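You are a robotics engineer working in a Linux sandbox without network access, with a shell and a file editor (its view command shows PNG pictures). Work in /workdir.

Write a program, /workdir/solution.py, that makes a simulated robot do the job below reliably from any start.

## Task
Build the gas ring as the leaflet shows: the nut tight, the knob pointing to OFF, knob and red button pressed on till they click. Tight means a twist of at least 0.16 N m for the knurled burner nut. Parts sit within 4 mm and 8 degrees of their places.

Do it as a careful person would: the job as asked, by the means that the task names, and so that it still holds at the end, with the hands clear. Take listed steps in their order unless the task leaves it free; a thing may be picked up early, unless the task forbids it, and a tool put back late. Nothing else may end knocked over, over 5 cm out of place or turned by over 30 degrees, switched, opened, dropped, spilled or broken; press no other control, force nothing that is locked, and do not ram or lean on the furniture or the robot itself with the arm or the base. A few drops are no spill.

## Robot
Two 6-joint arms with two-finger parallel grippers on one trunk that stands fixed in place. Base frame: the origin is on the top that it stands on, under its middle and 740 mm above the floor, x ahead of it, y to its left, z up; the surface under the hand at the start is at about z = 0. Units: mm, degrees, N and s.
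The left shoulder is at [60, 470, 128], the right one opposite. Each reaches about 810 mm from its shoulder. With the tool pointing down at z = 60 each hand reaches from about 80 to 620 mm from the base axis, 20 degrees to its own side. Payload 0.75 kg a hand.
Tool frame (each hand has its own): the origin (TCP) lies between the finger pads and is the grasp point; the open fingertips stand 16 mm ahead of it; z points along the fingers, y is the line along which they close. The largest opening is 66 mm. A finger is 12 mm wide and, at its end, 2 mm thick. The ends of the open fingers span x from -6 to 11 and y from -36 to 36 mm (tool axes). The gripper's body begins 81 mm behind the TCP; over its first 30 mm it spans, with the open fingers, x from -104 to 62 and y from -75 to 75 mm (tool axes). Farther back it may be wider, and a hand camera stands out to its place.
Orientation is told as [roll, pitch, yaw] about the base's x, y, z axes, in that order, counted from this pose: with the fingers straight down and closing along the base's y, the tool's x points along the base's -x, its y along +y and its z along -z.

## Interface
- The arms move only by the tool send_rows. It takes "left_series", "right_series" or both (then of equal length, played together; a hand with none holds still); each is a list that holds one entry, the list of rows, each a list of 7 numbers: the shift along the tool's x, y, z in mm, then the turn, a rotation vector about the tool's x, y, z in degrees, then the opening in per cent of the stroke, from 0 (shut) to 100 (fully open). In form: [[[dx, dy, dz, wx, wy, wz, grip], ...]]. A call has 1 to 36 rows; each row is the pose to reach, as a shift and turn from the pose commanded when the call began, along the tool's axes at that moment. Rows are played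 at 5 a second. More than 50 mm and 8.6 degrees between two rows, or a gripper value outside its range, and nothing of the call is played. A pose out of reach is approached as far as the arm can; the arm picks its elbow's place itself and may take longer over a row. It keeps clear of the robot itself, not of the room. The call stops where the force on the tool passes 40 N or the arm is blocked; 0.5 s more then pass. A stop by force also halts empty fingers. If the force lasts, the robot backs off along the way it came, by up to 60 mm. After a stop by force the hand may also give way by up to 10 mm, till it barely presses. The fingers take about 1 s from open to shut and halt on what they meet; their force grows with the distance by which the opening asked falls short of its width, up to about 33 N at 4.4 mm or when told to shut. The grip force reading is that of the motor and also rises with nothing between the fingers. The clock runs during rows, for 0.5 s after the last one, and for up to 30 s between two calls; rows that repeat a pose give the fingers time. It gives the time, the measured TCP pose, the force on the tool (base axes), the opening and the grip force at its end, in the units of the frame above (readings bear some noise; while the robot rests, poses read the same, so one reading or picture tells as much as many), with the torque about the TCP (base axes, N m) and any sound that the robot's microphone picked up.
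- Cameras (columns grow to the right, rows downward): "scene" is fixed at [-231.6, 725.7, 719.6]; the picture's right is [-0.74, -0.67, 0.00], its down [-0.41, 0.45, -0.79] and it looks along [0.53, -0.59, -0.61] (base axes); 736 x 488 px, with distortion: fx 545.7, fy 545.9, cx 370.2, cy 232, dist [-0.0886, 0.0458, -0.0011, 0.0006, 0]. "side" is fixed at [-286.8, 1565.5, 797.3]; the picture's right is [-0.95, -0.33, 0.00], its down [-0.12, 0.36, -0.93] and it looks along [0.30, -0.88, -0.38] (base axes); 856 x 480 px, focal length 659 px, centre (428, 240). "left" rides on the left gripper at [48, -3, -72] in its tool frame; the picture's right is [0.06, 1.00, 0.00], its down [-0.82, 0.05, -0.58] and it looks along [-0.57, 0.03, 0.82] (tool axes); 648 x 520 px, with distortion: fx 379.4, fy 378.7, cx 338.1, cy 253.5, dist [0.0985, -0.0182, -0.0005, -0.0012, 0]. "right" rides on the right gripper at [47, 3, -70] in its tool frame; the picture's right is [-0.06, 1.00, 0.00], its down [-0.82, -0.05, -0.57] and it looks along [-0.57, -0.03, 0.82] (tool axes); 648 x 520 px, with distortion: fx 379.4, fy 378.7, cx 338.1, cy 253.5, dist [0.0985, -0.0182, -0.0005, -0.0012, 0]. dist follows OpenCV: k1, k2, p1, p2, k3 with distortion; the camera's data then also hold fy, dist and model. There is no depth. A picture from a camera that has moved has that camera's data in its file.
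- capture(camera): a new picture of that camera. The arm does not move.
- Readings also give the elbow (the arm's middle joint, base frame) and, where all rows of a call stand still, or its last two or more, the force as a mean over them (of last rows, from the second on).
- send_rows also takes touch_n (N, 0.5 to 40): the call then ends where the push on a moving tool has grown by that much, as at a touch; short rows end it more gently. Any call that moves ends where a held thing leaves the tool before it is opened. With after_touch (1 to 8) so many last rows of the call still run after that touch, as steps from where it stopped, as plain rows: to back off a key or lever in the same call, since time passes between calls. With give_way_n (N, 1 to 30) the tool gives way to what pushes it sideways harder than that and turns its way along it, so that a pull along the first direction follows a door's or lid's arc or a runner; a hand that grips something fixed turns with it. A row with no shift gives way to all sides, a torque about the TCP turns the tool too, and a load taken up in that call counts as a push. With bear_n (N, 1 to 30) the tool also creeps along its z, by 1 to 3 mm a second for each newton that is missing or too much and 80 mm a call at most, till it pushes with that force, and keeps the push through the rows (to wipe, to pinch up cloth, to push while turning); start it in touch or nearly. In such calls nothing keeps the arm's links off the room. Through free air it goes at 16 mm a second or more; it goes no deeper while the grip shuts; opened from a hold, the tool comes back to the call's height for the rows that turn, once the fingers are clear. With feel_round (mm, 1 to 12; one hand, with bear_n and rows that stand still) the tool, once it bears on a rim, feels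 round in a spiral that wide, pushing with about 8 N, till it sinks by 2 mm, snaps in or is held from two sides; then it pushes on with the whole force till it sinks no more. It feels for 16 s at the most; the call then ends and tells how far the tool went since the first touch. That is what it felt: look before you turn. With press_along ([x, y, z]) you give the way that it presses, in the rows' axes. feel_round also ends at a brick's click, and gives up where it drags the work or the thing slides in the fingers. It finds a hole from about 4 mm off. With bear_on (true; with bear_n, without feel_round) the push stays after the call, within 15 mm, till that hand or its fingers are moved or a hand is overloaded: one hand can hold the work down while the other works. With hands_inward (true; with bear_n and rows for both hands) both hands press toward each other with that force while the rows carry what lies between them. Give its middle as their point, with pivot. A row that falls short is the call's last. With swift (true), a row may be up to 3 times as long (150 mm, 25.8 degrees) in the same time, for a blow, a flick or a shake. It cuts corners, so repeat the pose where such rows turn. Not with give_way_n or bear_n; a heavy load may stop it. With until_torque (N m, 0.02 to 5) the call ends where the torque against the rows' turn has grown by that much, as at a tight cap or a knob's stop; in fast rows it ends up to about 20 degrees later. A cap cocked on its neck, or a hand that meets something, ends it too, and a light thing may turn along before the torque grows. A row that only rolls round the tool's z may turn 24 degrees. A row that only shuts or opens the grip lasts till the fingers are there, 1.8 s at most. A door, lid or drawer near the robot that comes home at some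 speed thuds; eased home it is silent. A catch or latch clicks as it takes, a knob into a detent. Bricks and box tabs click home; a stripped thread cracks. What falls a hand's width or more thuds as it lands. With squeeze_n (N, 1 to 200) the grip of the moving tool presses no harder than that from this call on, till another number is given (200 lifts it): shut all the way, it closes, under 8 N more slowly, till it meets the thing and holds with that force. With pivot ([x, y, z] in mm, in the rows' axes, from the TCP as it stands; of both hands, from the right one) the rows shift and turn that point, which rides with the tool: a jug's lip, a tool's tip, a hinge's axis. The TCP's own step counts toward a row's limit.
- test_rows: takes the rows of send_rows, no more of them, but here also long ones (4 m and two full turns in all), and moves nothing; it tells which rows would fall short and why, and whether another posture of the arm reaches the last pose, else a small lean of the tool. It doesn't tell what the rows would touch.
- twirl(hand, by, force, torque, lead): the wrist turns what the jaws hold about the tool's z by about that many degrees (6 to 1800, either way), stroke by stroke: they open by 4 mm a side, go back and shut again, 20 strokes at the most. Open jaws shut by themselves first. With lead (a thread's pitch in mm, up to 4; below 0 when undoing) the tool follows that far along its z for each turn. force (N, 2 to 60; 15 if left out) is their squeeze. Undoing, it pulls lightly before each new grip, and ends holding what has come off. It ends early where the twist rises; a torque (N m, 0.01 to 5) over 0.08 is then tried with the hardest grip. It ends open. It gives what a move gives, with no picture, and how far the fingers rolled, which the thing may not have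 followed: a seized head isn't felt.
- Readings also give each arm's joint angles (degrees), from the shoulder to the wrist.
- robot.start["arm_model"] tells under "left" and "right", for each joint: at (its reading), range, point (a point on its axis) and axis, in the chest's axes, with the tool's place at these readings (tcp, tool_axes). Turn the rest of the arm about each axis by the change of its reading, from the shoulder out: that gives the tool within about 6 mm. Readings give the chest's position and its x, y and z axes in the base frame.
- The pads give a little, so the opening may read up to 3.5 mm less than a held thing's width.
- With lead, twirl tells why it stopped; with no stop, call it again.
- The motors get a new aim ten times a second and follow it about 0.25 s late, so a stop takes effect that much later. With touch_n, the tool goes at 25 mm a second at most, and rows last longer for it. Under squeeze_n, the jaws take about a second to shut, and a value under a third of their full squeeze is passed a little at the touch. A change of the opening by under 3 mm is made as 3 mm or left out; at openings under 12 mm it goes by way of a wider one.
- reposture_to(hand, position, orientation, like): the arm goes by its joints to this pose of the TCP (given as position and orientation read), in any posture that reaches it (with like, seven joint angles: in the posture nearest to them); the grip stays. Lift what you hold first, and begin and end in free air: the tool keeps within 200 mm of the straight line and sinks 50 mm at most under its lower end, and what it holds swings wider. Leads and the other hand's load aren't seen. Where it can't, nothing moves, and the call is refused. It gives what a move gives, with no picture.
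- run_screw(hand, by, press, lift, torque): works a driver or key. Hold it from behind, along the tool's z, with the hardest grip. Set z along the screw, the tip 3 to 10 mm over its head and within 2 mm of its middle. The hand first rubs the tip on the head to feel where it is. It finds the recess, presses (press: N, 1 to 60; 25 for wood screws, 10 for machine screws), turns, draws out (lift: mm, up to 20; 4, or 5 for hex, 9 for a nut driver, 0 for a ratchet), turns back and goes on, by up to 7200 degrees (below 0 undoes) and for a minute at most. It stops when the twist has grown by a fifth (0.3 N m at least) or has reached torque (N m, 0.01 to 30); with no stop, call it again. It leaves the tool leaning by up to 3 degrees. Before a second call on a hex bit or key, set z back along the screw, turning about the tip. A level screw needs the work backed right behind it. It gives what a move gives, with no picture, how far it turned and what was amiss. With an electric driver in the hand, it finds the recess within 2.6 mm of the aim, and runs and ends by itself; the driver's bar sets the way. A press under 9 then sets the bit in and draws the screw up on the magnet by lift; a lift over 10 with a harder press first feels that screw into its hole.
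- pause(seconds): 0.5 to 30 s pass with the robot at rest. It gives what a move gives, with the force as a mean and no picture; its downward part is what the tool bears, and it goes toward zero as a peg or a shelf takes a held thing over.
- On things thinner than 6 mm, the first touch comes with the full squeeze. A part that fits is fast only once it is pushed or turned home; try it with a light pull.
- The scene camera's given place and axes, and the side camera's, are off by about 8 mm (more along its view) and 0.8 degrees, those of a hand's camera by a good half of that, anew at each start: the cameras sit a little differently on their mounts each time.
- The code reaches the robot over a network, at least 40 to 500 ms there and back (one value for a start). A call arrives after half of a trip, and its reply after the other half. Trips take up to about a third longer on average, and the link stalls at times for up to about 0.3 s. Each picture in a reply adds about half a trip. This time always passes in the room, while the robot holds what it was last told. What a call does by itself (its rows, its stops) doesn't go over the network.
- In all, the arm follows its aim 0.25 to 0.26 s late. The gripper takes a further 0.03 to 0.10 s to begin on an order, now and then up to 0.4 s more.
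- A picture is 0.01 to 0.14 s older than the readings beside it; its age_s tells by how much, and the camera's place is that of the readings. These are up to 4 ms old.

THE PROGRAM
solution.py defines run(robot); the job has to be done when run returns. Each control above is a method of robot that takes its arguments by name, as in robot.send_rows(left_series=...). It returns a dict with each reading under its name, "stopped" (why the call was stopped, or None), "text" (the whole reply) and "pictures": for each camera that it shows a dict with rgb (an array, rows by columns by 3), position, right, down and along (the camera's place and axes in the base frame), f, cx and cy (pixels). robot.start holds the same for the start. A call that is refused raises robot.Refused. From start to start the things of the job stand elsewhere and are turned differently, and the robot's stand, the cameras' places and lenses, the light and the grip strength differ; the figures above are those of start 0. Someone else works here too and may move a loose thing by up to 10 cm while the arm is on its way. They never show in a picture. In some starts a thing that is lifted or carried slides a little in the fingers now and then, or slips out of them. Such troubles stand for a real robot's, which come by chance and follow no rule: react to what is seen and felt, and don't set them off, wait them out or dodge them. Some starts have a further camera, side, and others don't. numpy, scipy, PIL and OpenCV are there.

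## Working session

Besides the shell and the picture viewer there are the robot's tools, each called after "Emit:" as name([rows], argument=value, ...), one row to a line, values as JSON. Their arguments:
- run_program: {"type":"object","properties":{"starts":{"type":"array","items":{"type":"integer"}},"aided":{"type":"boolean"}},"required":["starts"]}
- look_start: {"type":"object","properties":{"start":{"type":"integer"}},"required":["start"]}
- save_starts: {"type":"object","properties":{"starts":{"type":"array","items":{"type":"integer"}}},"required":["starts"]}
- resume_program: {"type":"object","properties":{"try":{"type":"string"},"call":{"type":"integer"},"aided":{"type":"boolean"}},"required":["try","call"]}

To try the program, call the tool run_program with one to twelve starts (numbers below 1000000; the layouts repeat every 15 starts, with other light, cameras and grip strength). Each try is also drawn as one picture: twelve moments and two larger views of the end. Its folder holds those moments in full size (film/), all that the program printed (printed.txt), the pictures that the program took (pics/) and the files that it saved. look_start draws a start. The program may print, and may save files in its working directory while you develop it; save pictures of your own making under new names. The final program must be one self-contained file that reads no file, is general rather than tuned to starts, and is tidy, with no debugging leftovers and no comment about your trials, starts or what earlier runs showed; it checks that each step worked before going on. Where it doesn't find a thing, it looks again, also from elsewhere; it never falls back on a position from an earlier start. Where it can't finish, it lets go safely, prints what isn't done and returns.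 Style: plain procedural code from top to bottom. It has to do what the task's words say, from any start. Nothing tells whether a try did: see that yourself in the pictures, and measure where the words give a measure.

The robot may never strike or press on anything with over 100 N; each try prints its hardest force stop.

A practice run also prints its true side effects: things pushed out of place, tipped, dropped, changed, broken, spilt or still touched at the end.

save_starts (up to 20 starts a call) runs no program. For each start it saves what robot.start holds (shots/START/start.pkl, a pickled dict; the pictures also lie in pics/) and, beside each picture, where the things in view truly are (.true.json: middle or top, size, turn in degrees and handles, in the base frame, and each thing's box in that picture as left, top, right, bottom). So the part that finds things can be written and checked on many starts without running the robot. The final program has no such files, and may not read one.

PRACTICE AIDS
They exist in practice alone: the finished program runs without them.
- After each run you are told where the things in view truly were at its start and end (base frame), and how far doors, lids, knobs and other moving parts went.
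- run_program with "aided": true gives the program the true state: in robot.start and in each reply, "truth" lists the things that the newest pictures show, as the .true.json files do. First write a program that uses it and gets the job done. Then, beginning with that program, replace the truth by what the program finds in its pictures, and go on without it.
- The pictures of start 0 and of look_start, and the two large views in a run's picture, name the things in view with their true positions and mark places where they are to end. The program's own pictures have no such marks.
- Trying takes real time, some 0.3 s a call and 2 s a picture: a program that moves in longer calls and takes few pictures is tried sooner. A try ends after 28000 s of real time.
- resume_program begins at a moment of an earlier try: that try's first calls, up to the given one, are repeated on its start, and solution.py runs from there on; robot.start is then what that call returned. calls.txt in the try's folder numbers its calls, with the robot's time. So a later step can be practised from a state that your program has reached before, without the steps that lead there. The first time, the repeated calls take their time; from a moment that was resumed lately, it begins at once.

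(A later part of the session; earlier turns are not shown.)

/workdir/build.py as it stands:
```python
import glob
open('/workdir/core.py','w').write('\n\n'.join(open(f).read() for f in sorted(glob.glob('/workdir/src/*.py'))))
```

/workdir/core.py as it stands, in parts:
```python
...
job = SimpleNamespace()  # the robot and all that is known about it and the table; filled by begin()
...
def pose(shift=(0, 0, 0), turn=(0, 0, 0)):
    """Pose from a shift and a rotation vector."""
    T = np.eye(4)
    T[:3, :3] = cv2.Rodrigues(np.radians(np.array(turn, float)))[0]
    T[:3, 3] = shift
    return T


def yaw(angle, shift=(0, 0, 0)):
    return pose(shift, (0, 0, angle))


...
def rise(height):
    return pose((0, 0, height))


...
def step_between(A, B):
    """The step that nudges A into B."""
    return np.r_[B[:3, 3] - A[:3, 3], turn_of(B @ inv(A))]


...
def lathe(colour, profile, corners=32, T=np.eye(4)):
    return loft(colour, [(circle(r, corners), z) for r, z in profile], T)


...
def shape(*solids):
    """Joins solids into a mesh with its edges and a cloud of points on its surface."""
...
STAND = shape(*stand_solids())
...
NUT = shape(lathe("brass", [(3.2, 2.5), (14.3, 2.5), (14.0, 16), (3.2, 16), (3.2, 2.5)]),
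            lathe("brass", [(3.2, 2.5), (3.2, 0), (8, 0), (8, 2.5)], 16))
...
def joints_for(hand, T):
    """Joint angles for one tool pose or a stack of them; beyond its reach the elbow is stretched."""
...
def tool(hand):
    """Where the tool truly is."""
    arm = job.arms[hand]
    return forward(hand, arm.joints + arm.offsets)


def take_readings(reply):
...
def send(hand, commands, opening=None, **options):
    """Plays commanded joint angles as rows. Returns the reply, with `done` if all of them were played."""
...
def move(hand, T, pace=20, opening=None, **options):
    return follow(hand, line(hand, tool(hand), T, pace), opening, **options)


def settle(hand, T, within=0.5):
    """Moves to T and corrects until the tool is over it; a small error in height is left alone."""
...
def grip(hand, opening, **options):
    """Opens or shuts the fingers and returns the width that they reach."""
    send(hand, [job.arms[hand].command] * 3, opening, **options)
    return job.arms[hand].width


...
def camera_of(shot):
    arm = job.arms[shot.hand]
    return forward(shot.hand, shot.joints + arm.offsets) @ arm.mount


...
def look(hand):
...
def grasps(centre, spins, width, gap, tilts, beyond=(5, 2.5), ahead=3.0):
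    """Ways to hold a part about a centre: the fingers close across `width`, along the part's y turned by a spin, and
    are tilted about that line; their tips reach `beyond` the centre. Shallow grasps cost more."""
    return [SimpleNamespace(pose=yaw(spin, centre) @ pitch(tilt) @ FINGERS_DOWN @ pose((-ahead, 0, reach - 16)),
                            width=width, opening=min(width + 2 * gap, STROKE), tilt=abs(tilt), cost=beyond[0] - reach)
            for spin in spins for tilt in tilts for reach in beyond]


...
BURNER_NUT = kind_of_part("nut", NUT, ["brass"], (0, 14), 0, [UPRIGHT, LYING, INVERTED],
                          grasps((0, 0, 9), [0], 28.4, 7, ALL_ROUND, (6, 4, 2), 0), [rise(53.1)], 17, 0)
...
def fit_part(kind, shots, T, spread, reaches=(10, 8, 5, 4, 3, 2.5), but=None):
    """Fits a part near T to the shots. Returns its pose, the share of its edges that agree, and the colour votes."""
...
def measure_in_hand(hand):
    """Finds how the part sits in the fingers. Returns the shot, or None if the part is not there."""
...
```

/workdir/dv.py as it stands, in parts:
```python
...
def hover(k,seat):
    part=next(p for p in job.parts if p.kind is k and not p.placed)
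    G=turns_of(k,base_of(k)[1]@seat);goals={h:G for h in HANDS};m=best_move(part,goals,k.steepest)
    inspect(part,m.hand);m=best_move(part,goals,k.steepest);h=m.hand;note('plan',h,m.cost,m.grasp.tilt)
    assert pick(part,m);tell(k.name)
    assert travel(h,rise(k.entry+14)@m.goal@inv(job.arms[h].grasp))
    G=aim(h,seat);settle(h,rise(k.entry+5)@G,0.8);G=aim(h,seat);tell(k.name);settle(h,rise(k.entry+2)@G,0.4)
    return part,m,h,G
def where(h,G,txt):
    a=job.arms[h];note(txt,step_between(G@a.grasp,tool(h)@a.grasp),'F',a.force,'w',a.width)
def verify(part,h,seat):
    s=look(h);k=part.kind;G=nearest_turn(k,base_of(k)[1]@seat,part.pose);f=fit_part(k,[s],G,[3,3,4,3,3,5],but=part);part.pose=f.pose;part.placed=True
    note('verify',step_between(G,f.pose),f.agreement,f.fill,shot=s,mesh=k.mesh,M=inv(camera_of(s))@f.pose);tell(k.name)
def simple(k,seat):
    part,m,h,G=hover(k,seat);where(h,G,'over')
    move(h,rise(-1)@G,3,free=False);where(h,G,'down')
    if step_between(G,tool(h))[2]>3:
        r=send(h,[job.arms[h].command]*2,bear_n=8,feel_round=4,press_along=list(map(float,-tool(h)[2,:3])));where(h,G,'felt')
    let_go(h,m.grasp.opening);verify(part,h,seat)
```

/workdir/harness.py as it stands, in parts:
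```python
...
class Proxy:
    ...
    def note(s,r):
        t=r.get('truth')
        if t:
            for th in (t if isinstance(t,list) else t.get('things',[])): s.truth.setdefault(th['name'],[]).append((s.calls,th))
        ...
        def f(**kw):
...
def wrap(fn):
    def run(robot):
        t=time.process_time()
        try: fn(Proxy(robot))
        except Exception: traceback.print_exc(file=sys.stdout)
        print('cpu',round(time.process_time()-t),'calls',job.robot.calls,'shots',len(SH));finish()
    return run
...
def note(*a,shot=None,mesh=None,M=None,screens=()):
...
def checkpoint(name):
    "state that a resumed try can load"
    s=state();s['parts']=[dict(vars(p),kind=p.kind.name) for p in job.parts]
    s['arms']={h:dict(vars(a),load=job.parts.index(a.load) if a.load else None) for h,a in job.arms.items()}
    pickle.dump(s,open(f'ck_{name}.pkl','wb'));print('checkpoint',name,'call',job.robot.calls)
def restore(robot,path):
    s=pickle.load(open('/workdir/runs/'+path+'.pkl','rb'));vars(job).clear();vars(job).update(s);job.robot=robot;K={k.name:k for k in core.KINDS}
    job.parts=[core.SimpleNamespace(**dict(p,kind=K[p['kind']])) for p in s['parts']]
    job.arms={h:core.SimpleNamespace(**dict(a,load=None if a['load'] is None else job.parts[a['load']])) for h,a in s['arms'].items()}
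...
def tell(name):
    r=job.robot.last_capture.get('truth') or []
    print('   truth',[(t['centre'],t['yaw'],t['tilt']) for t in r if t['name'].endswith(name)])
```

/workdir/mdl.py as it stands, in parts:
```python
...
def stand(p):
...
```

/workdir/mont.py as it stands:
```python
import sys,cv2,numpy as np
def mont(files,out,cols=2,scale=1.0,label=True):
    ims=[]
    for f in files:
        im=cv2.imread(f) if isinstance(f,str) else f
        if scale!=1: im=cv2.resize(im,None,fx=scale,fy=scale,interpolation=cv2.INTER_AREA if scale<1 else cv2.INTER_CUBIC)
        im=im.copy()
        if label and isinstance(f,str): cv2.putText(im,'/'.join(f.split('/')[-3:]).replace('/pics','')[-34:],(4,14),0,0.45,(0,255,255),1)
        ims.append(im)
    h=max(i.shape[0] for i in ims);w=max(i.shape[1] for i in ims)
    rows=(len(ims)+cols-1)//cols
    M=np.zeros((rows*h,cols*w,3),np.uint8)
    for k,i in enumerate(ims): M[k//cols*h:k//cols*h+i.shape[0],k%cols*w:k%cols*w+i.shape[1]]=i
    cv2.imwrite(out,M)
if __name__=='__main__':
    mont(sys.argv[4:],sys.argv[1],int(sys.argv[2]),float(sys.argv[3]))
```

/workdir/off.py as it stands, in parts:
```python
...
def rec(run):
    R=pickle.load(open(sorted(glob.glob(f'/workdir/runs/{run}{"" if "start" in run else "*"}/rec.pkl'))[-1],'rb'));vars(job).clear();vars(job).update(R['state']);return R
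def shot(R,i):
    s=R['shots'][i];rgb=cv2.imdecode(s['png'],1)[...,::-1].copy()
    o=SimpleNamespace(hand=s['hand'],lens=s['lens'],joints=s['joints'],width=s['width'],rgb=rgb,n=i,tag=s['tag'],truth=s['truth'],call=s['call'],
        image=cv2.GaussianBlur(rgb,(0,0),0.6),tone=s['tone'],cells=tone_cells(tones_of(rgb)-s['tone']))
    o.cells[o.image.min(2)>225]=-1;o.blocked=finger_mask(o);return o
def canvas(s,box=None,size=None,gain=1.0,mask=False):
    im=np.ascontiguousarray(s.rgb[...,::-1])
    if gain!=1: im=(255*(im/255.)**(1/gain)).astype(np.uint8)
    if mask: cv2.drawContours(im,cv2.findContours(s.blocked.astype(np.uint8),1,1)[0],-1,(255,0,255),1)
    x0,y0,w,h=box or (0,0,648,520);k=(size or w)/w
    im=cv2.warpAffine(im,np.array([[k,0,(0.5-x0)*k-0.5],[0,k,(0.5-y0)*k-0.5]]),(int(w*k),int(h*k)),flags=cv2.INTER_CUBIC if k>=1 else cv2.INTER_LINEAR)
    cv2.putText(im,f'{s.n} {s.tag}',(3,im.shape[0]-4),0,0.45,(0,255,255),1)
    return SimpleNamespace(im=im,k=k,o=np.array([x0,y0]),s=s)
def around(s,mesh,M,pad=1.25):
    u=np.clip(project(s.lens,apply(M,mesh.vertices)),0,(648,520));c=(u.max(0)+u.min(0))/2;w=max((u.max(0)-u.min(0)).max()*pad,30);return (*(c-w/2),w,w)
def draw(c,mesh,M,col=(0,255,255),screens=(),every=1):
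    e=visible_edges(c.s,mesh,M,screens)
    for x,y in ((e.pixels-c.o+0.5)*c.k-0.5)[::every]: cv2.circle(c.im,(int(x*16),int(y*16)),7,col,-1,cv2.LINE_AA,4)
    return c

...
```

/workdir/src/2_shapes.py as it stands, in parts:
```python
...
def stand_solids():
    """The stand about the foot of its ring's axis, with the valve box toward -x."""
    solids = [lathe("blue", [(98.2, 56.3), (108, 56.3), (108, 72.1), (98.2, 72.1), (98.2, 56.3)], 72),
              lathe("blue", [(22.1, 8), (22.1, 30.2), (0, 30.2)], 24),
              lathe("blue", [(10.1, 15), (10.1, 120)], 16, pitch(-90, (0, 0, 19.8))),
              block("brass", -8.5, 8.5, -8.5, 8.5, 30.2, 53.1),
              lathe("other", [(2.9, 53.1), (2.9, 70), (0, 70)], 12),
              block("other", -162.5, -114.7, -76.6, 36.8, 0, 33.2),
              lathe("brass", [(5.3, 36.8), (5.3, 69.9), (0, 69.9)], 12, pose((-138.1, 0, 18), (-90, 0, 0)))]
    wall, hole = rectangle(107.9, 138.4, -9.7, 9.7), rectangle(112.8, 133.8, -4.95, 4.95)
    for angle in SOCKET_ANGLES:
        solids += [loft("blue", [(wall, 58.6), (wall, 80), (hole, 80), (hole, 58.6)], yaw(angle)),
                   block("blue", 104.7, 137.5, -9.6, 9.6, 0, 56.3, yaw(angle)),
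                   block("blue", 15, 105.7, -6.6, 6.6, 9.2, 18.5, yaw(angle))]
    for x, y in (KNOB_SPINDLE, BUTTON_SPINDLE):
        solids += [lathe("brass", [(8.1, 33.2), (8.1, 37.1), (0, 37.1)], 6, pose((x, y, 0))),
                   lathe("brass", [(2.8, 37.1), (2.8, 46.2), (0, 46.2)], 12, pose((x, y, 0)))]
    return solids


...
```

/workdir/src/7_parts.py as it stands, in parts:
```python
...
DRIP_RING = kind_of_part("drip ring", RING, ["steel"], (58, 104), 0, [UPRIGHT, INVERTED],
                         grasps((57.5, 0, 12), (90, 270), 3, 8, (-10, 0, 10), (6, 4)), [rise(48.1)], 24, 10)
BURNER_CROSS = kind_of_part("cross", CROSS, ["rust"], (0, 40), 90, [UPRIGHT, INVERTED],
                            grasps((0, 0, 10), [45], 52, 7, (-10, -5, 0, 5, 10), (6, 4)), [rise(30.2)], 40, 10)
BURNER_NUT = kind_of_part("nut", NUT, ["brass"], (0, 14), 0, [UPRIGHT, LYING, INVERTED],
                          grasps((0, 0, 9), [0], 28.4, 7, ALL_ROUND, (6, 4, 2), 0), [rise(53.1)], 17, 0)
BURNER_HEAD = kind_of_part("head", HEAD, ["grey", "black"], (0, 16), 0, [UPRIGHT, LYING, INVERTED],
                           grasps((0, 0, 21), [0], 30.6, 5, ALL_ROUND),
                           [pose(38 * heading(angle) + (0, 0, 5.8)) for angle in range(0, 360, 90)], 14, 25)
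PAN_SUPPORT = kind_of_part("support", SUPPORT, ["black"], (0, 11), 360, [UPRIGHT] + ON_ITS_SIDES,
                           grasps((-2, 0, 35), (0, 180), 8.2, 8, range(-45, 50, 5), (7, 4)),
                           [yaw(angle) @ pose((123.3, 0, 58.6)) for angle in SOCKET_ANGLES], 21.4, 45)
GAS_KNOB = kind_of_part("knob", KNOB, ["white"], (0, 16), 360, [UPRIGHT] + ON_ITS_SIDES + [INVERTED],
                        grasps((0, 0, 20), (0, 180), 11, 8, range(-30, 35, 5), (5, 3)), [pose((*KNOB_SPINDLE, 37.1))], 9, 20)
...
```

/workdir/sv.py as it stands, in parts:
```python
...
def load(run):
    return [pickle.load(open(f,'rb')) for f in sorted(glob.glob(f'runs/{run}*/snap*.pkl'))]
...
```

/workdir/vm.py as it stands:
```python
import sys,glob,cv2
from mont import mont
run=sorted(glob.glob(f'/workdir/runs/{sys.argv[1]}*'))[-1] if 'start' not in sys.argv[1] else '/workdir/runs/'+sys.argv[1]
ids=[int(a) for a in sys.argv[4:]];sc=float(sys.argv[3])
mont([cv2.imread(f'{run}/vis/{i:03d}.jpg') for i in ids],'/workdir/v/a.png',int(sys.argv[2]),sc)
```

View /workdir/v/a.png

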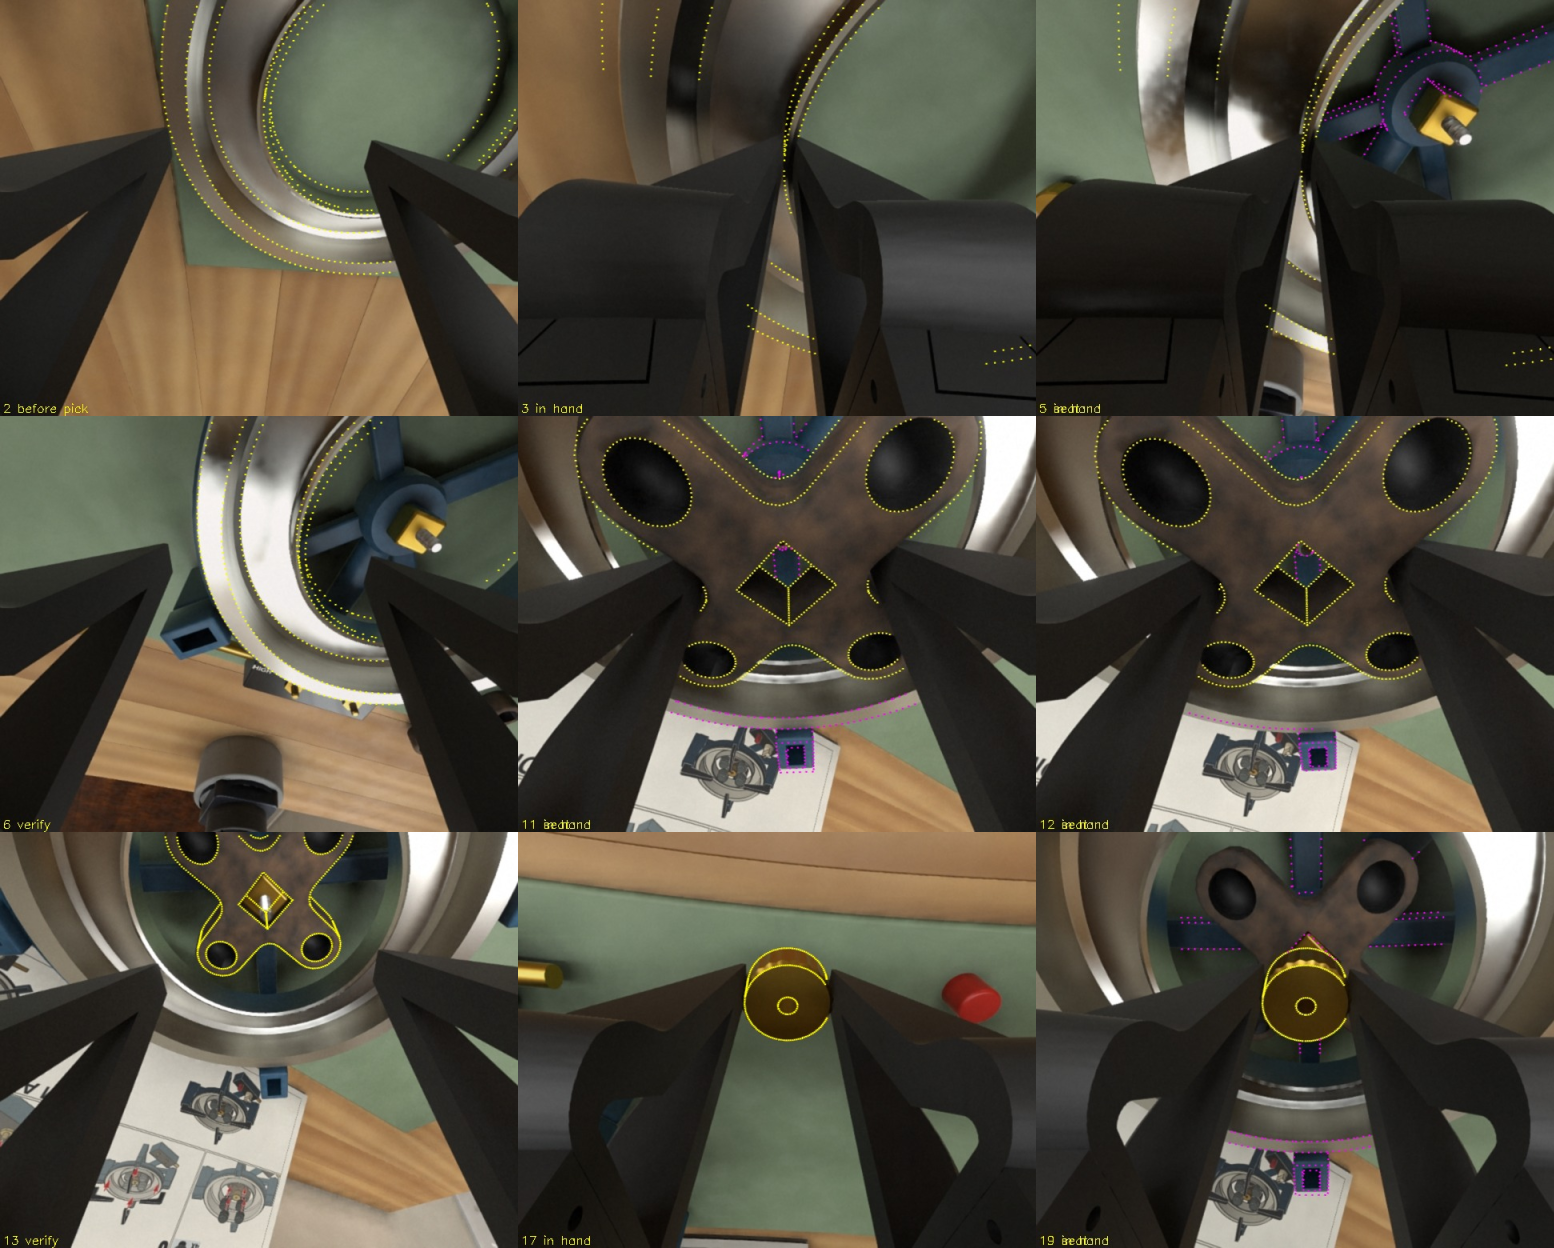

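```bash
cd /workdir; head -3 runs/016_start2/calls.txt | cut -c1-200; tail -3 runs/016_start2/calls.txt| cut -c1-200; cat > solution.py <<'E'
import sys,os; sys.path.insert(0,'/workdir')
from dv import *
def main(robot):
    restore(robot,'016_start2/ck_nut');h='left';G=job.G;a=job.arms[h]
    move(h,rise(12)@G,2,free=False);where(h,G,'down')
    r=send(h,[a.command]*2,bear_n=4,feel_round=3);where(h,G,'felt');measure_in_hand(h);tell('nut')
    for k in range(4):
        r=take_readings(robot.twirl(hand=h,by=360,force=20,torque=0.25,lead=1.0));where(h,G,'twirl');note(r['stopped'],r['left_torque'],a.joints);s=look(h);note('tw',shot=s);tell('nut');tell('cross')
run=wrap(main)
E
```

```text
1 0.1 s capture
2 0.3 s capture
3 0.6 s test_rows
205 283.6 s send_rows
206 284.8 s send_rows
207 286.1 s send_rows
```

Emit:
resume_program(try="016_start2", call=207, aided=true)

```text
start 2: the program ran to its end; ended at 516 s after 11 calls; force stops 0; side effects: none; picture: runs/017_start2/film.png
truly, at the start (base frame, mm): gas ring stand middle [302.0, 20.0, 48.0], turned -90.0 degrees; steel drip ring middle [342.0, 285.0, 21.0], turned -90.0 degrees; burner cross middle [177.0, -168.0, 18.0], turned 68.0 degrees; burner head middle [191.0, -400.0, 17.0], turned -58.0 degrees; burner head middle [262.0, -275.0, 25.0], turned -90.0 degrees; burner head middle [147.0, -286.0, 17.0], turned -8.0 degrees; burner head middle [446.0, -403.0, 17.0], turned -122.0 degrees; pan support middle [388.0, -160.0, 28.0], turned 0.0 degrees; pan support middle [388.0, -218.0, 29.0], turned 0.0 degrees; pan support middle [388.0, -276.0, 29.0], turned 0.0 degrees; pan support middle [388.0, -334.0, 29.0], turned 0.0 degrees; knurled burner nut middle [172.0, 189.0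, 16.0], turned 87.0 degrees; gas knob middle [81.0, 304.0, 13.0], turned -20.0 degrees; igniter button middle [189.0, 282.0, 18.0], turned -90.0 degrees; green parts board middle [307.0, 20.0, 14.0], turned -90.0 degrees; gas ring leaflet middle [577.0, 26.0, 133.0], turned -91.0 degrees
truly, at the end (base frame, mm): gas ring stand middle [302.0, 20.0, 48.0], turned -90.0 degrees; steel drip ring middle [329.0, 21.0, 70.0], turned 19.0 degrees; burner cross middle [329.0, 20.0, 54.0], turned -2.0 degrees; burner head middle [191.0, -400.0, 17.0], turned -58.0 degrees; burner head middle [262.0, -275.0, 25.0], turned -90.0 degrees; burner head middle [147.0, -286.0, 17.0], turned -8.0 degrees; burner head middle [446.0, -403.0, 17.0], turned -122.0 degrees; pan support middle [388.0, -160.0, 28.0], turned 0.0 degrees; pan support middle [388.0, -218.0, 28.0], turned 0.0 degrees; pan support middle [388.0, -276.0, 28.0], turned 0.0 degrees; pan support middle [388.0, -334.0, 28.0], turned 0.0 degrees; knurled burner nut middle [329.0, 20.0, 75.0], turned -72.0 degrees; gas knob middle [81.0, 304.0, 13.0], turned -20.0 degrees; igniter button middle [189.0, 282.0, 18.0], turned -90.0 degrees; green parts board middle [307.0, 20.0, 14.0], turned -90.0 degrees; gas ring leaflet middle [577.0, 26.0, 133.0], turned -91.0 degrees
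[1] down [ 1.19 -1.11 16.26 -0.21 -0.28 -0.04] F [ 2.3 -3.6 12.6] w 28.10
   [2 send_rows] the left tool went since the first touch: [-1.4, 1.8, -10.0] | stopped in row 2 (left hand): it sank and bears again, or is held from two sides; the commanded pose is now the measured one
[2] felt [-0.08  0.85  5.96 -0.08 -0.28 -0.06] F [ 1.2 -2.4  2.1] w 27.40
[3]#0 in hand [-1.17  0.11 -1.01  0.1   1.95 -0.07] [[  0.86 217.  ]]
   truth [([329.0, 20.0, 78.0], 121.0, 0)]
   [4 twirl] fingers rolled: 360.0 | strokes: 3
[4] twirl [ -2.64   1.36   4.31  -0.58  -1.52 130.54] F [-2.9  4.4 -1.9] w 65.50
[4] None [-0.07, -0.09, 0.0] [-57.37  37.72  59.65  -2.62  85.74 130.22]
[5]#1 tw
   truth [([329.0, 20.0, 77.0], 123.0, 0)]
   truth [([329.0, 20.0, 54.0], 2.0, 0)]
   [6 twirl] fingers rolled: 360.0 | strokes: 3
[6] twirl [ -1.55  -0.14   2.33  -0.74  -1.38 131.24] F [-1.1  2.6 -1.3] w 43.60
[6] None [-0.09, 0.0, -0.02] [-57.34  38.08  59.4   -2.65  85.46 129.56]
[7]#2 tw
   truth [([329.0, 20.0, 76.0], 126.0, 0)]
   truth [([329.0, 20.0, 54.0], 2.0, 0)]
   [8 twirl] fingers rolled: 300.0 | strokes: 4
[8] twirl [ -4.95   2.01   1.55  -1.21  -2.43 110.27] F [ 2.6 -3.9  0.8] w 66.00
[8] None [0.0, -0.06, 0.02] [-58.06  37.33  60.89  -1.51  84.73 149.62]
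[9]#3 tw
   truth [([329.0, 20.0, 75.0], -171.0, 0)]
   truth [([329.0, 20.0, 54.0], 2.0, 0)]
   [10 twirl] fingers rolled: 276.0 | strokes: 4
[10] twirl [-4.02  0.26 -3.16 -0.24 -3.26 84.09] F [-0.5  0.5  0.9] w 65.70
[10] None [0.05, 0.09, -0.02] [-58.49  38.74  59.33  -0.71  85.59 175.28]
[11]#4 tw
   truth [([329.0, 20.0, 75.0], -72.0, 0)]
   truth [([329.0, 20.0, 54.0], -2.0, 0)]
cpu 1 calls 11 shots 5
```

```bash
cd /workdir; python - <<'E'
import pickle
R=pickle.load(open('runs/017_start2/rec.pkl','rb'))
for l in R['log'][-2:]: print(l[2]);print('\n'.join(x for x in l[3]['text'].split('\n') if not x.startswith(('right','chest'))));print([k for k in l[3]])
E
tail -5 runs/017_start2/calls.txt; ls runs/017_start2 runs/017_start2/film; python vm.py 017 3 0.7 0 1 4
```

```text
{'hand': 'left', 'by': 360, 'force': 20, 'torque': 0.25, 'lead': 1.0}
clock: 443.7
left_position: [328.7, 29.1, 87.9]
left_orientation: [-0.2, -3.3, 152.5]
left_wrist_force: [2.6, -3.9, 0.8]
left_mean force: [2.32, -3.06, 1.1]
left_torque: [0.0, -0.06, 0.02]
left_grip_width: 66.0
left_grasp_force: 0.1
left_joint angles: [58.1, 37.4, 0.0, 60.8, 1.5, 84.7, -149.7]
left_elbow: [181.0, 275.0, 330.0]
fingers rolled: 300.0
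strokes: 4
['stopped', 'text', 'clock', 'left_position', 'left_orientation', 'left_wrist_force', 'left_mean force', 'left_torque', 'left_grip_width', 'left_grasp_force', 'left_joint angles', 'left_elbow', 'right_position', 'right_orientation', 'right_wrist_force', 'right_mean force', 'right_torque', 'right_grip_width', 'right_grasp_force', 'right_joint angles', 'right_elbow', 'chest position', 'chest axes', 'fingers rolled', 'strokes', 'truth']
{'hand': 'left', 'by': 360, 'force': 20, 'torque': 0.25, 'lead': 1.0}
clock: 515.4
left_position: [329.1, 26.4, 83.1]
left_orientation: [0.4, -3.7, 126.3]
left_wrist_force: [-0.5, 0.5, 0.9]
left_mean force: [-0.89, 2.46, 0.13]
left_torque: [0.05, 0.09, -0.02]
left_grip_width: 65.7
left_grasp_force: 0.2
left_joint angles: [58.5, 38.8, 0.0, 59.3, 0.8, 85.5, -175.3]
left_elbow: [182.9, 269.9, 323.9]
fingers rolled: 276.0
strokes: 4
['stopped', 'text', 'clock', 'left_position', 'left_orientation', 'left_wrist_force', 'left_mean force', 'left_torque', 'left_grip_width', 'left_grasp_force', 'left_joint angles', 'left_elbow', 'right_position', 'right_orientation', 'right_wrist_force', 'right_mean force', 'right_torque', 'right_grip_width', 'right_grasp_force', 'right_joint angles', 'right_elbow', 'chest position', 'chest axes', 'fingers rolled', 'strokes', 'truth']
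214 371.9 s capture
215 443.7 s twirl
216 443.8 s capture
217 515.4 s twirl
218 515.4 s capture
runs/017_start2:
calls.txt
film
film.png
pics
printed.txt
rec.pkl
solution.py
vis

runs/017_start2/film:
00_92s.png
01_108s.png
02_122s.png
03_140s.png
04_166s.png
05_190s.png
06_211s.png
07_238s.png
08_268s.png
09_342s.png
10_444s.png
11_516s.png
```

View /workdir/v/a.png

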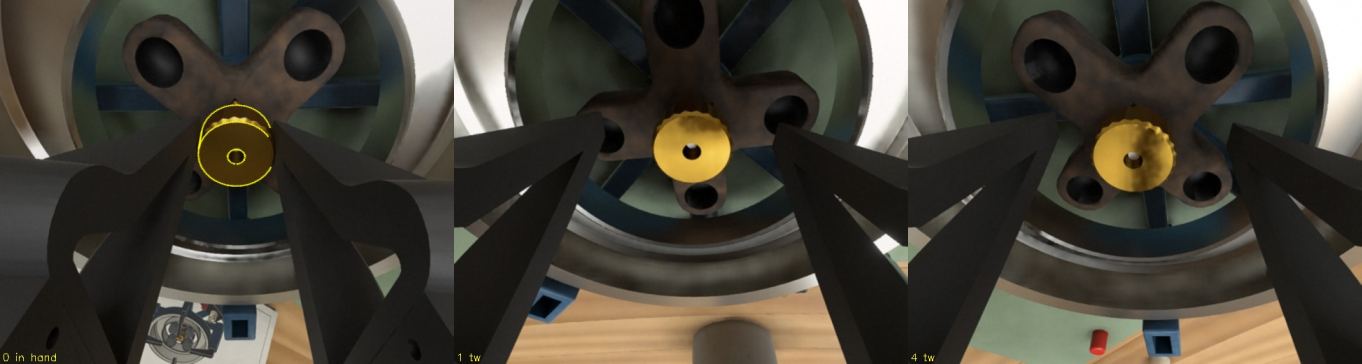

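```bash
cd /workdir; cat > solution.py <<'E'
import sys,os; sys.path.insert(0,'/workdir')
from dv import *
def main(robot):
    restore(robot,'016_start2/ck_nut');h='left';G=job.G;a=job.arms[h];part=a.load;part.held=False;a.load=None
    take_readings(robot.pause(seconds=0.5));a.command=a.joints;a.opening=44
    move(h,rise(30)@tool(h),10)
    part.pose=job.stand@rise(59)
    def at(roll,back=0):
        T=part.pose@BURNER_NUT.grasps[36*3+1].pose@rise(-back);return T@yaw(roll-joints_for(h,T)[5])
    def spin(to,pace=20,**o):
        c=a.command;n=int(abs(to-c[5])/pace)+1
        return send(h,[np.r_[c[:5],c[5]+(to-c[5])*(k+1)/n] for k in range(n)],**o)
    print(BURNER_NUT.grasps[36*3+1])
    for k in range(9):
        spin(-150)
        s=look(h);f=fit_part(BURNER_NUT,[s],part.pose,[1.5,1.5,2,.3,.3,.1],but=part);part.pose=f.pose;note('nut',(inv(job.stand)@f.pose)[:3,3],f.agreement,shot=s,mesh=NUT,M=inv(camera_of(s))@f.pose);tell('nut');tell('cross')
        settle(h,at(-150),0.7);grip(h,0,squeeze_n=12)
        for to in (-50,50,150):
            r=spin(to,until_torque=0.1);note('spun',a.joints[5],r['left_torque'],r['left_wrist_force'],a.width,r['clock'],step_between(at(a.joints[5]),tool(h))[:3])
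            if not r['done']: break
        if not r['done']: break
        grip(h,40)
    checkpoint('snug')
    for k in range(6):
        r=spin(a.command[5]+2);note('more',a.command[5]-a.joints[5],a.joints[5],r['left_torque'])
    s=look(h);tell('nut');tell('cross')
run=wrap(main)
E
```

```text
(no output)
```

Emit:
resume_program(try="017_start2", call=218, aided=true)

```text
start 2: the program ran to its end; ended at 578 s after 39 calls; force stops 0; side effects: ring nut is still touched; picture: runs/018_start2/film.png
truly, at the start (base frame, mm): gas ring stand middle [302.0, 20.0, 48.0], turned -90.0 degrees; steel drip ring middle [342.0, 285.0, 21.0], turned -90.0 degrees; burner cross middle [177.0, -168.0, 18.0], turned 68.0 degrees; burner head middle [191.0, -400.0, 17.0], turned -58.0 degrees; burner head middle [262.0, -275.0, 25.0], turned -90.0 degrees; burner head middle [147.0, -286.0, 17.0], turned -8.0 degrees; burner head middle [446.0, -403.0, 17.0], turned -122.0 degrees; pan support middle [388.0, -160.0, 28.0], turned 0.0 degrees; pan support middle [388.0, -218.0, 29.0], turned 0.0 degrees; pan support middle [388.0, -276.0, 29.0], turned 0.0 degrees; pan support middle [388.0, -334.0, 29.0], turned 0.0 degrees; knurled burner nut middle [172.0, 189.0, 16.0], turned 87.0 degrees; gas knob middle [81.0, 304.0, 13.0], turned -20.0 degrees; igniter button middle [189.0, 282.0, 18.0], turned -90.0 degrees; green parts board middle [307.0, 20.0, 14.0], turned -90.0 degrees; gas ring leaflet middle [577.0, 26.0, 133.0], turned -91.0 degrees
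truly, at the end (base frame, mm): gas ring stand middle [301.0, 20.0, 48.0], turned -90.0 degrees; steel drip ring middle [329.0, 22.0, 70.0], turned 19.0 degrees; burner cross middle [329.0, 20.0, 54.0], turned -2.0 degrees; burner head middle [191.0, -400.0, 17.0], turned -58.0 degrees; burner head middle [262.0, -275.0, 25.0], turned -90.0 degrees; burner head middle [147.0, -286.0, 17.0], turned -8.0 degrees; burner head middle [446.0, -403.0, 17.0], turned -122.0 degrees; pan support middle [388.0, -160.0, 28.0], turned 0.0 degrees; pan support middle [388.0, -218.0, 28.0], turned 0.0 degrees; pan support middle [388.0, -276.0, 28.0], turned 0.0 degrees; pan support middle [388.0, -334.0, 28.0], turned 0.0 degrees; knurled burner nut middle [329.0, 20.0, 72.0], turned 137.0 degrees; gas knob middle [81.0, 304.0, 13.0], turned -20.0 degrees; igniter button middle [189.0, 282.0, 18.0], turned -90.0 degrees; green parts board middle [307.0, 20.0, 14.0], turned -90.0 degrees; gas ring leaflet middle [577.0, 26.0, 133.0], turned -91.0 degrees
namespace(pose=array([[-1.,  0.,  0., -0.],
       [ 0.,  1.,  0.,  0.],
       [-0.,  0., -1., 21.],
       [ 0.,  0.,  0.,  1.]]), width=28.4, opening=42.4, tilt=0, cost=2)
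[4]#0 nut [-0.07  0.37 58.56] 0.74
   truth [([329.0, 20.0, 75.0], -72.0, 0)]
   truth [([329.0, 20.0, 54.0], -2.0, 0)]
[12] spun -49.98 [0.15, -0.07, 0.02] [2.6, -4.0, -0.7] 27.80 537.00 [ 1.   -0.22 -0.04]
[13] spun 49.80 [-0.23, -0.22, 0.04] [-1.8, 1.3, 0.2] 27.80 538.60 [-0.83 -1.1  -0.31]
[14] spun 150.03 [-0.07, -0.06, 0.04] [-0.8, 0.8, 2.2] 27.80 540.50 [-1.48  0.43 -0.78]
[17]#1 nut [-0.62  1.57 56.9 ] 0.78
   truth [([329.0, 20.0, 74.0], -13.0, 0)]
   truth [([329.0, 20.0, 54.0], -2.0, 0)]
[21] spun -49.85 [0.13, 0.01, 0.02] [6.7, -10.4, 0.5] 27.80 552.80 [ 1.23 -0.93 -0.45]
[22] spun 49.94 [0.08, 0.12, 0.03] [7.0, -9.8, 0.1] 27.80 554.60 [ 0.03 -0.81 -0.19]
[23] spun 149.97 [-0.03, -0.01, 0.01] [7.0, -10.0, 0.1] 27.80 556.50 [ 0.13 -0.8  -0.32]
[26]#2 nut [-0.53  1.68 55.85] 0.77
   truth [([329.0, 20.0, 73.0], 48.0, 0)]
   truth [([329.0, 20.0, 54.0], -2.0, 0)]
[30] spun -49.87 [0.04, -0.1, 0.07] [3.7, -4.1, 0.8] 27.80 569.20 [ 2.43 -1.39 -1.32]
[31] spun 50.04 [-0.11, 0.03, 0.07] [1.1, -1.1, -0.6] 27.80 570.80 [-0.39 -2.17 -1.21]
   [32 send_rows] stopped in row 6 (left hand): the torque grew by the amount asked; the commanded pose is now the measured one
[32] spun 124.44 [0.07, 0.08, -0.06] [3.9, -5.2, 2.4] 28.30 572.70 [-0.16 -0.97 -1.81]
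checkpoint snug call 32
[33] more 1.48 124.95 [-0.08, -0.07, 0.19]
[34] more 1.56 126.87 [-0.01, -0.09, 0.18]
[35] more 1.08 129.36 [-0.05, -0.07, 0.13]
[36] more 1.52 130.92 [-0.17, 0.0, 0.17]
[37] more 1.43 133.00 [-0.07, -0.09, 0.13]
[38] more 1.24 135.20 [-0.08, -0.1, 0.11]
   truth [([329.0, 20.0, 72.0], 137.0, 0)]
   truth [([329.0, 20.0, 54.0], -2.0, 0)]
cpu 1 calls 39 shots 4
```

```bash
cd /workdir; export OMP_NUM_THREADS=1; python - <<'E'
from off import *
R=rec('015_start2')
S=[shot(R,i) for i in (4,5,6,7,8,9,17,18,19,20,21,22)]
ims=[]
hub=shape(lathe('blue',[(24,8),(24,70)]))
for s in S:
    M=inv(camera_of(s))@job.stand
    ims.append(draw(canvas(s,around(s,hub,M,1.1),330,1.5),STAND,M).im)
mont(ims,'v/a.png',4)
E
```

```text
(no output)
```

View /workdir/v/a.png

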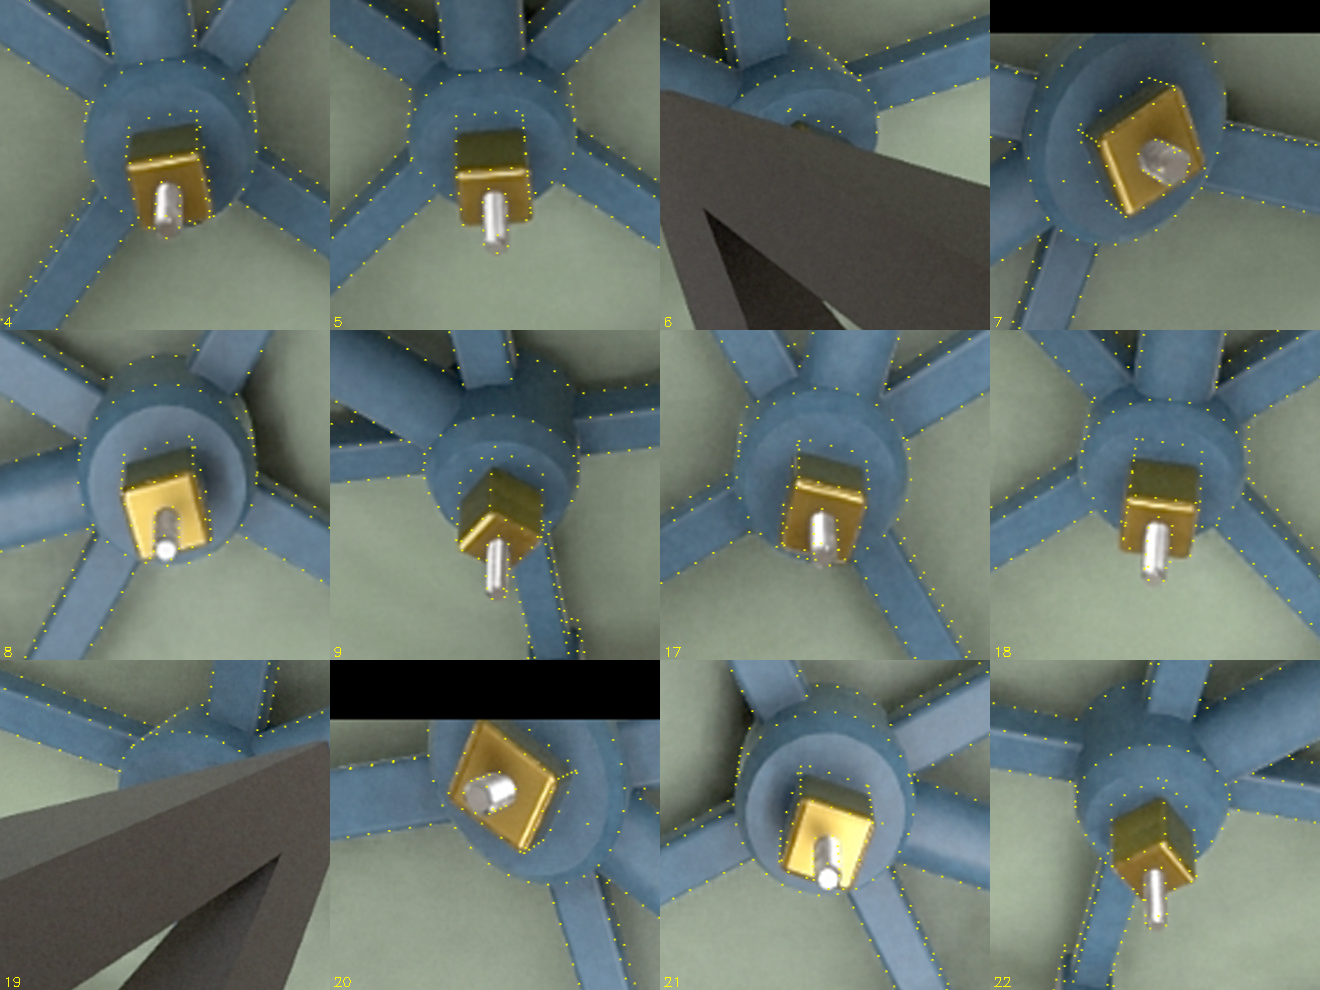

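```bash
cd /workdir; python - <<'E'
def sub(f,a,b,n=1):
    s=open(f).read();assert a in s,(f,a);open(f,'w').write(s.replace(a,b,n))
sub('src/2_shapes.py','[(22.1, 8), (22.1, 30.2), (0, 30.2)]','[(22.1, 8), (22.1, 30.2), (20, 30.2), (20, 36), (0, 36)]')
sub('src/2_shapes.py','8.5, 30.2, 53.1','8.5, 36, 53.1')
sub('src/7_parts.py','[rise(48.1)], 24','[rise(49)], 23')
sub('src/7_parts.py','[rise(30.2)], 40','[rise(36)], 34')
sub('src/7_parts.py','[rise(53.1)], 17','[rise(56)], 15')
E
python build.py; cat > solution.py <<'E'
import sys,os; sys.path.insert(0,'/workdir')
from dv import *
def main(robot):
    restore(robot,'018_start2/ck_snug');h='left';a=job.arms[h]
    take_readings(robot.pause(seconds=0.5));a.command=a.command+[0,0,0,0,0,12]
    def spin(to,pace=20,**o):
        c=a.command;n=int(abs(to-c[5])/pace)+1
        return send(h,[np.r_[c[:5],c[5]+(to-c[5])*(k+1)/n] for k in range(n)],**o)
    grip(h,0,squeeze_n=200)
    for k in range(14):
        r=spin(a.command[5]+1);note('more',a.command[5]-a.joints[5],a.joints[5],r['left_torque'],r['left_grasp_force'])
        if r['left_torque'][2]>0.3: break
    s=look(h);tell('nut');tell('cross');grip(h,40);move(h,rise(60)@tool(h),10,free=False);grip(h,66)
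    nut=job.parts[2];verify(nut,h,BURNER_NUT.seats[0]);verify(job.parts[1],h,BURNER_CROSS.seats[0]);checkpoint('tight')
    for s in BURNER_HEAD.seats: simple(BURNER_HEAD,s)
    checkpoint('heads')
    for s in PAN_SUPPORT.seats: simple(PAN_SUPPORT,s)
    checkpoint('supports')
    part,m,h,G=hover(GAS_KNOB,GAS_KNOB.seats[0]);where(h,G,'over');job.G=G;checkpoint('knob')
run=wrap(main)
E
```

```text
(no output)
```

Emit:
resume_program(try="018_start2", call=257, aided=true)

```text
start 2: the program ran to its end; ended at 604 s after 71 calls; force stops 0; side effects: none; picture: runs/019_start2/film.png
truly, at the start (base frame, mm): gas ring stand middle [302.0, 20.0, 48.0], turned -90.0 degrees; steel drip ring middle [342.0, 285.0, 21.0], turned -90.0 degrees; burner cross middle [177.0, -168.0, 18.0], turned 68.0 degrees; burner head middle [191.0, -400.0, 17.0], turned -58.0 degrees; burner head middle [262.0, -275.0, 25.0], turned -90.0 degrees; burner head middle [147.0, -286.0, 17.0], turned -8.0 degrees; burner head middle [446.0, -403.0, 17.0], turned -122.0 degrees; pan support middle [388.0, -160.0, 28.0], turned 0.0 degrees; pan support middle [388.0, -218.0, 29.0], turned 0.0 degrees; pan support middle [388.0, -276.0, 29.0], turned 0.0 degrees; pan support middle [388.0, -334.0, 29.0], turned 0.0 degrees; knurled burner nut middle [172.0, 189.0, 16.0], turned 87.0 degrees; gas knob middle [81.0, 304.0, 13.0], turned -20.0 degrees; igniter button middle [189.0, 282.0, 18.0], turned -90.0 degrees; green parts board middle [307.0, 20.0, 14.0], turned -90.0 degrees; gas ring leaflet middle [577.0, 26.0, 133.0], turned -91.0 degrees
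truly, at the end (base frame, mm): gas ring stand middle [301.0, 20.0, 48.0], turned -90.0 degrees; steel drip ring middle [329.0, 22.0, 70.0], turned 19.0 degrees; burner cross middle [329.0, 20.0, 54.0], turned -2.0 degrees; burner head middle [191.0, -400.0, 17.0], turned -58.0 degrees; burner head middle [262.0, -275.0, 25.0], turned -90.0 degrees; burner head middle [147.0, -286.0, 17.0], turned -8.0 degrees; burner head middle [446.0, -403.0, 17.0], turned -122.0 degrees; pan support middle [388.0, -160.0, 28.0], turned 0.0 degrees; pan support middle [388.0, -218.0, 28.0], turned 0.0 degrees; pan support middle [388.0, -276.0, 28.0], turned 0.0 degrees; pan support middle [388.0, -334.0, 28.0], turned 0.0 degrees; knurled burner nut middle [329.0, 20.0, 72.0], turned 137.0 degrees; gas knob middle [81.0, 304.0, 13.0], turned -20.0 degrees; igniter button middle [189.0, 282.0, 18.0], turned -90.0 degrees; green parts board middle [307.0, 20.0, 14.0], turned -90.0 degrees; gas ring leaflet middle [577.0, 26.0, 133.0], turned -91.0 degrees
[3] more 1.83 135.60 [-0.05, 0.0, 0.24] 26.60
[4] more 1.62 136.81 [-0.05, -0.08, 0.19] 26.20
[5] more 1.66 137.77 [-0.17, -0.04, 0.16] 26.40
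[6] more 1.22 139.21 [-0.09, -0.09, 0.15] 27.00
[7] more 1.46 139.98 [-0.12, -0.01, 0.2] 26.70
[8] more 1.16 141.28 [-0.13, -0.08, 0.12] 26.80
[9] more 1.17 142.27 [0.14, 0.1, 0.09] 25.80
[10] more 1.20 143.24 [-0.12, -0.03, 0.15] 25.80
[11] more 0.74 144.70 [0.16, 0.02, 0.05] 25.70
[12] more 1.07 145.37 [-0.15, -0.02, 0.04] 25.40
[13] more 0.97 146.46 [-0.05, 0.0, 0.02] 25.40
[14] more 1.20 147.23 [-0.01, 0.03, 0.13] 24.90
[15] more 1.15 148.29 [0.04, -0.06, 0.17] 25.20
[16] more 1.55 148.89 [-0.17, -0.02, 0.21] 24.70
   truth [([329.0, 20.0, 72.0], 137.0, 0)]
   truth [([329.0, 20.0, 54.0], -2.0, 0)]
[21]#1 verify [-1.05  0.98 -2.13 -0.22 -1.49  0.6 ] 0.81 0.79
   truth [([329.0, 20.0, 72.0], 137.0, 0)]
[22]#2 verify [-0.29  0.67  0.74  0.26 -0.43 -2.54] 0.90 0.49
   truth [([329.0, 20.0, 54.0], -2.0, 0)]
checkpoint tight call 22
Traceback (most recent call last):
  File "/workdir/harness.py", line 38, in run
    try: fn(Proxy(robot))
         ~~^^^^^^^^^^^^^^
  File "solution.py", line 15, in main
    for s in BURNER_HEAD.seats: simple(BURNER_HEAD,s)
                                ~~~~~~^^^^^^^^^^^^^^^
  File "/workdir/dv.py", line 26, in simple
    part,m,h,G=hover(k,seat);where(h,G,'over')
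               ~~~~~^^^^^^^^
  File "/workdir/dv.py", line 15, in hover
    inspect(part,m.hand);m=best_move(part,goals,k.steepest);h=m.hand;note('plan',h,m.cost,m.grasp.tilt)
    ~~~~~~~^^^^^^^^^^^^^
  File "/workdir/dv.py", line 5, in inspect
    shots=[s for s in (view(hand,c,d,35,30),view(hand,c,d,-35,30)) if s]
                       ~~~~^^^^^^^^^^^^^^^^
  File "/workdir/core.py", line 749, in view
    if joint_room(hand, T) > 0 and clearance(T, job.arms[hand].opening, obstacles()) > 15 and travel(hand, T):
                                                                                              ~~~~~~^^^^^^^^^
  File "/workdir/core.py", line 722, in travel
    raise Unfinished(f"the {other} hand cannot make room")
core.Unfinished: the left hand cannot make room
cpu 2 calls 71 shots 3
```

```bash
cd /workdir; cut -c1-170 runs/019_start2/printed.txt | grep -v "^\[[0-9]*\]#[0-9]* inspect" | head -110
```

```text
[3] more 1.83 135.60 [-0.05, 0.0, 0.24] 26.60
[4] more 1.62 136.81 [-0.05, -0.08, 0.19] 26.20
[5] more 1.66 137.77 [-0.17, -0.04, 0.16] 26.40
[6] more 1.22 139.21 [-0.09, -0.09, 0.15] 27.00
[7] more 1.46 139.98 [-0.12, -0.01, 0.2] 26.70
[8] more 1.16 141.28 [-0.13, -0.08, 0.12] 26.80
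[9] more 1.17 142.27 [0.14, 0.1, 0.09] 25.80
[10] more 1.20 143.24 [-0.12, -0.03, 0.15] 25.80
[11] more 0.74 144.70 [0.16, 0.02, 0.05] 25.70
[12] more 1.07 145.37 [-0.15, -0.02, 0.04] 25.40
[13] more 0.97 146.46 [-0.05, 0.0, 0.02] 25.40
[14] more 1.20 147.23 [-0.01, 0.03, 0.13] 24.90
[15] more 1.15 148.29 [0.04, -0.06, 0.17] 25.20
[16] more 1.55 148.89 [-0.17, -0.02, 0.21] 24.70
   truth [([329.0, 20.0, 72.0], 137.0, 0)]
   truth [([329.0, 20.0, 54.0], -2.0, 0)]
[21]#1 verify [-1.05  0.98 -2.13 -0.22 -1.49  0.6 ] 0.81 0.79
   truth [([329.0, 20.0, 72.0], 137.0, 0)]
[22]#2 verify [-0.29  0.67  0.74  0.26 -0.43 -2.54] 0.90 0.49
   truth [([329.0, 20.0, 54.0], -2.0, 0)]
checkpoint tight call 22
Traceback (most recent call last):
  File "/workdir/harness.py", line 38, in run
    try: fn(Proxy(robot))
         ~~^^^^^^^^^^^^^^
  File "solution.py", line 15, in main
    for s in BURNER_HEAD.seats: simple(BURNER_HEAD,s)
                                ~~~~~~^^^^^^^^^^^^^^^
  File "/workdir/dv.py", line 26, in simple
    part,m,h,G=hover(k,seat);where(h,G,'over')
               ~~~~~^^^^^^^^
  File "/workdir/dv.py", line 15, in hover
    inspect(part,m.hand);m=best_move(part,goals,k.steepest);h=m.hand;note('plan',h,m.cost,m.grasp.tilt)
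    ~~~~~~~^^^^^^^^^^^^^
  File "/workdir/dv.py", line 5, in inspect
    shots=[s for s in (view(hand,c,d,35,30),view(hand,c,d,-35,30)) if s]
                       ~~~~^^^^^^^^^^^^^^^^
  File "/workdir/core.py", line 749, in view
    if joint_room(hand, T) > 0 and clearance(T, job.arms[hand].opening, obstacles()) > 15 and travel(hand, T):
                                                                                              ~~~~~~^^^^^^^^^
  File "/workdir/core.py", line 722, in travel
    raise Unfinished(f"the {other} hand cannot make room")
core.Unfinished: the left hand cannot make room
cpu 2 calls 71 shots 3
```

```bash
cd /workdir; export OMP_NUM_THREADS=1; grep -c test_rows runs/019_start2/calls.txt; python - <<'E'
import pickle
R=pickle.load(open('runs/019_start2/rec.pkl','rb'))
for l in [l for l in R['log'] if l[1]=='test_rows'][:3]: print(l[0],l[3]['text'][:500])
print(R['state']['arms']['left'].joints)
R=pickle.load(open('runs/018_start2/rec.pkl','rb'))
print([(l[0],l[3]['left_grasp_force'],l[3]['left_grip_width']) for l in R['log']])
E
```

```text
102
23 every row is in reach
24 every row is in reach
25 right hand would fall short: row 2, 3 (row 2: the arm would meet the robot's body; short by 49.0 mm and 0.0 degrees; another posture of the arm reaches the last pose)
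[-57.01330049  36.78156754  50.897181    -3.76180461  95.81108456
 149.75555292]
[(1, 0.0, 65.7), (2, 0.0, 43.6), (3, 0.0, 43.6), (5, 0.0, 43.6), (6, 0.1, 43.6), (7, 0.0, 43.6), (8, 0.1, 43.6), (9, 0.0, 43.6), (10, 0.0, 43.6), (11, 10.3, 27.8), (12, 10.4, 27.8), (13, 10.5, 27.8), (14, 9.8, 27.8), (15, 0.0, 39.8), (16, 0.0, 39.8), (18, 0.0, 39.8), (19, 0.1, 39.8), (20, 11.0, 27.8), (21, 11.3, 27.8), (22, 10.8, 27.8), (23, 10.6, 27.8), (24, 0.1, 39.8), (25, 0.0, 39.8), (27, 0.0, 39.8), (28, 0.0, 39.8), (29, 10.3, 27.8), (30, 9.9, 27.8), (31, 9.7, 27.8), (32, 11.7, 28.3), (33, 11.9, 28.2), (34, 11.8, 28.3), (35, 11.7, 28.5), (36, 11.5, 28.5), (37, 12.0, 28.5), (38, 12.2, 28.6)]
```

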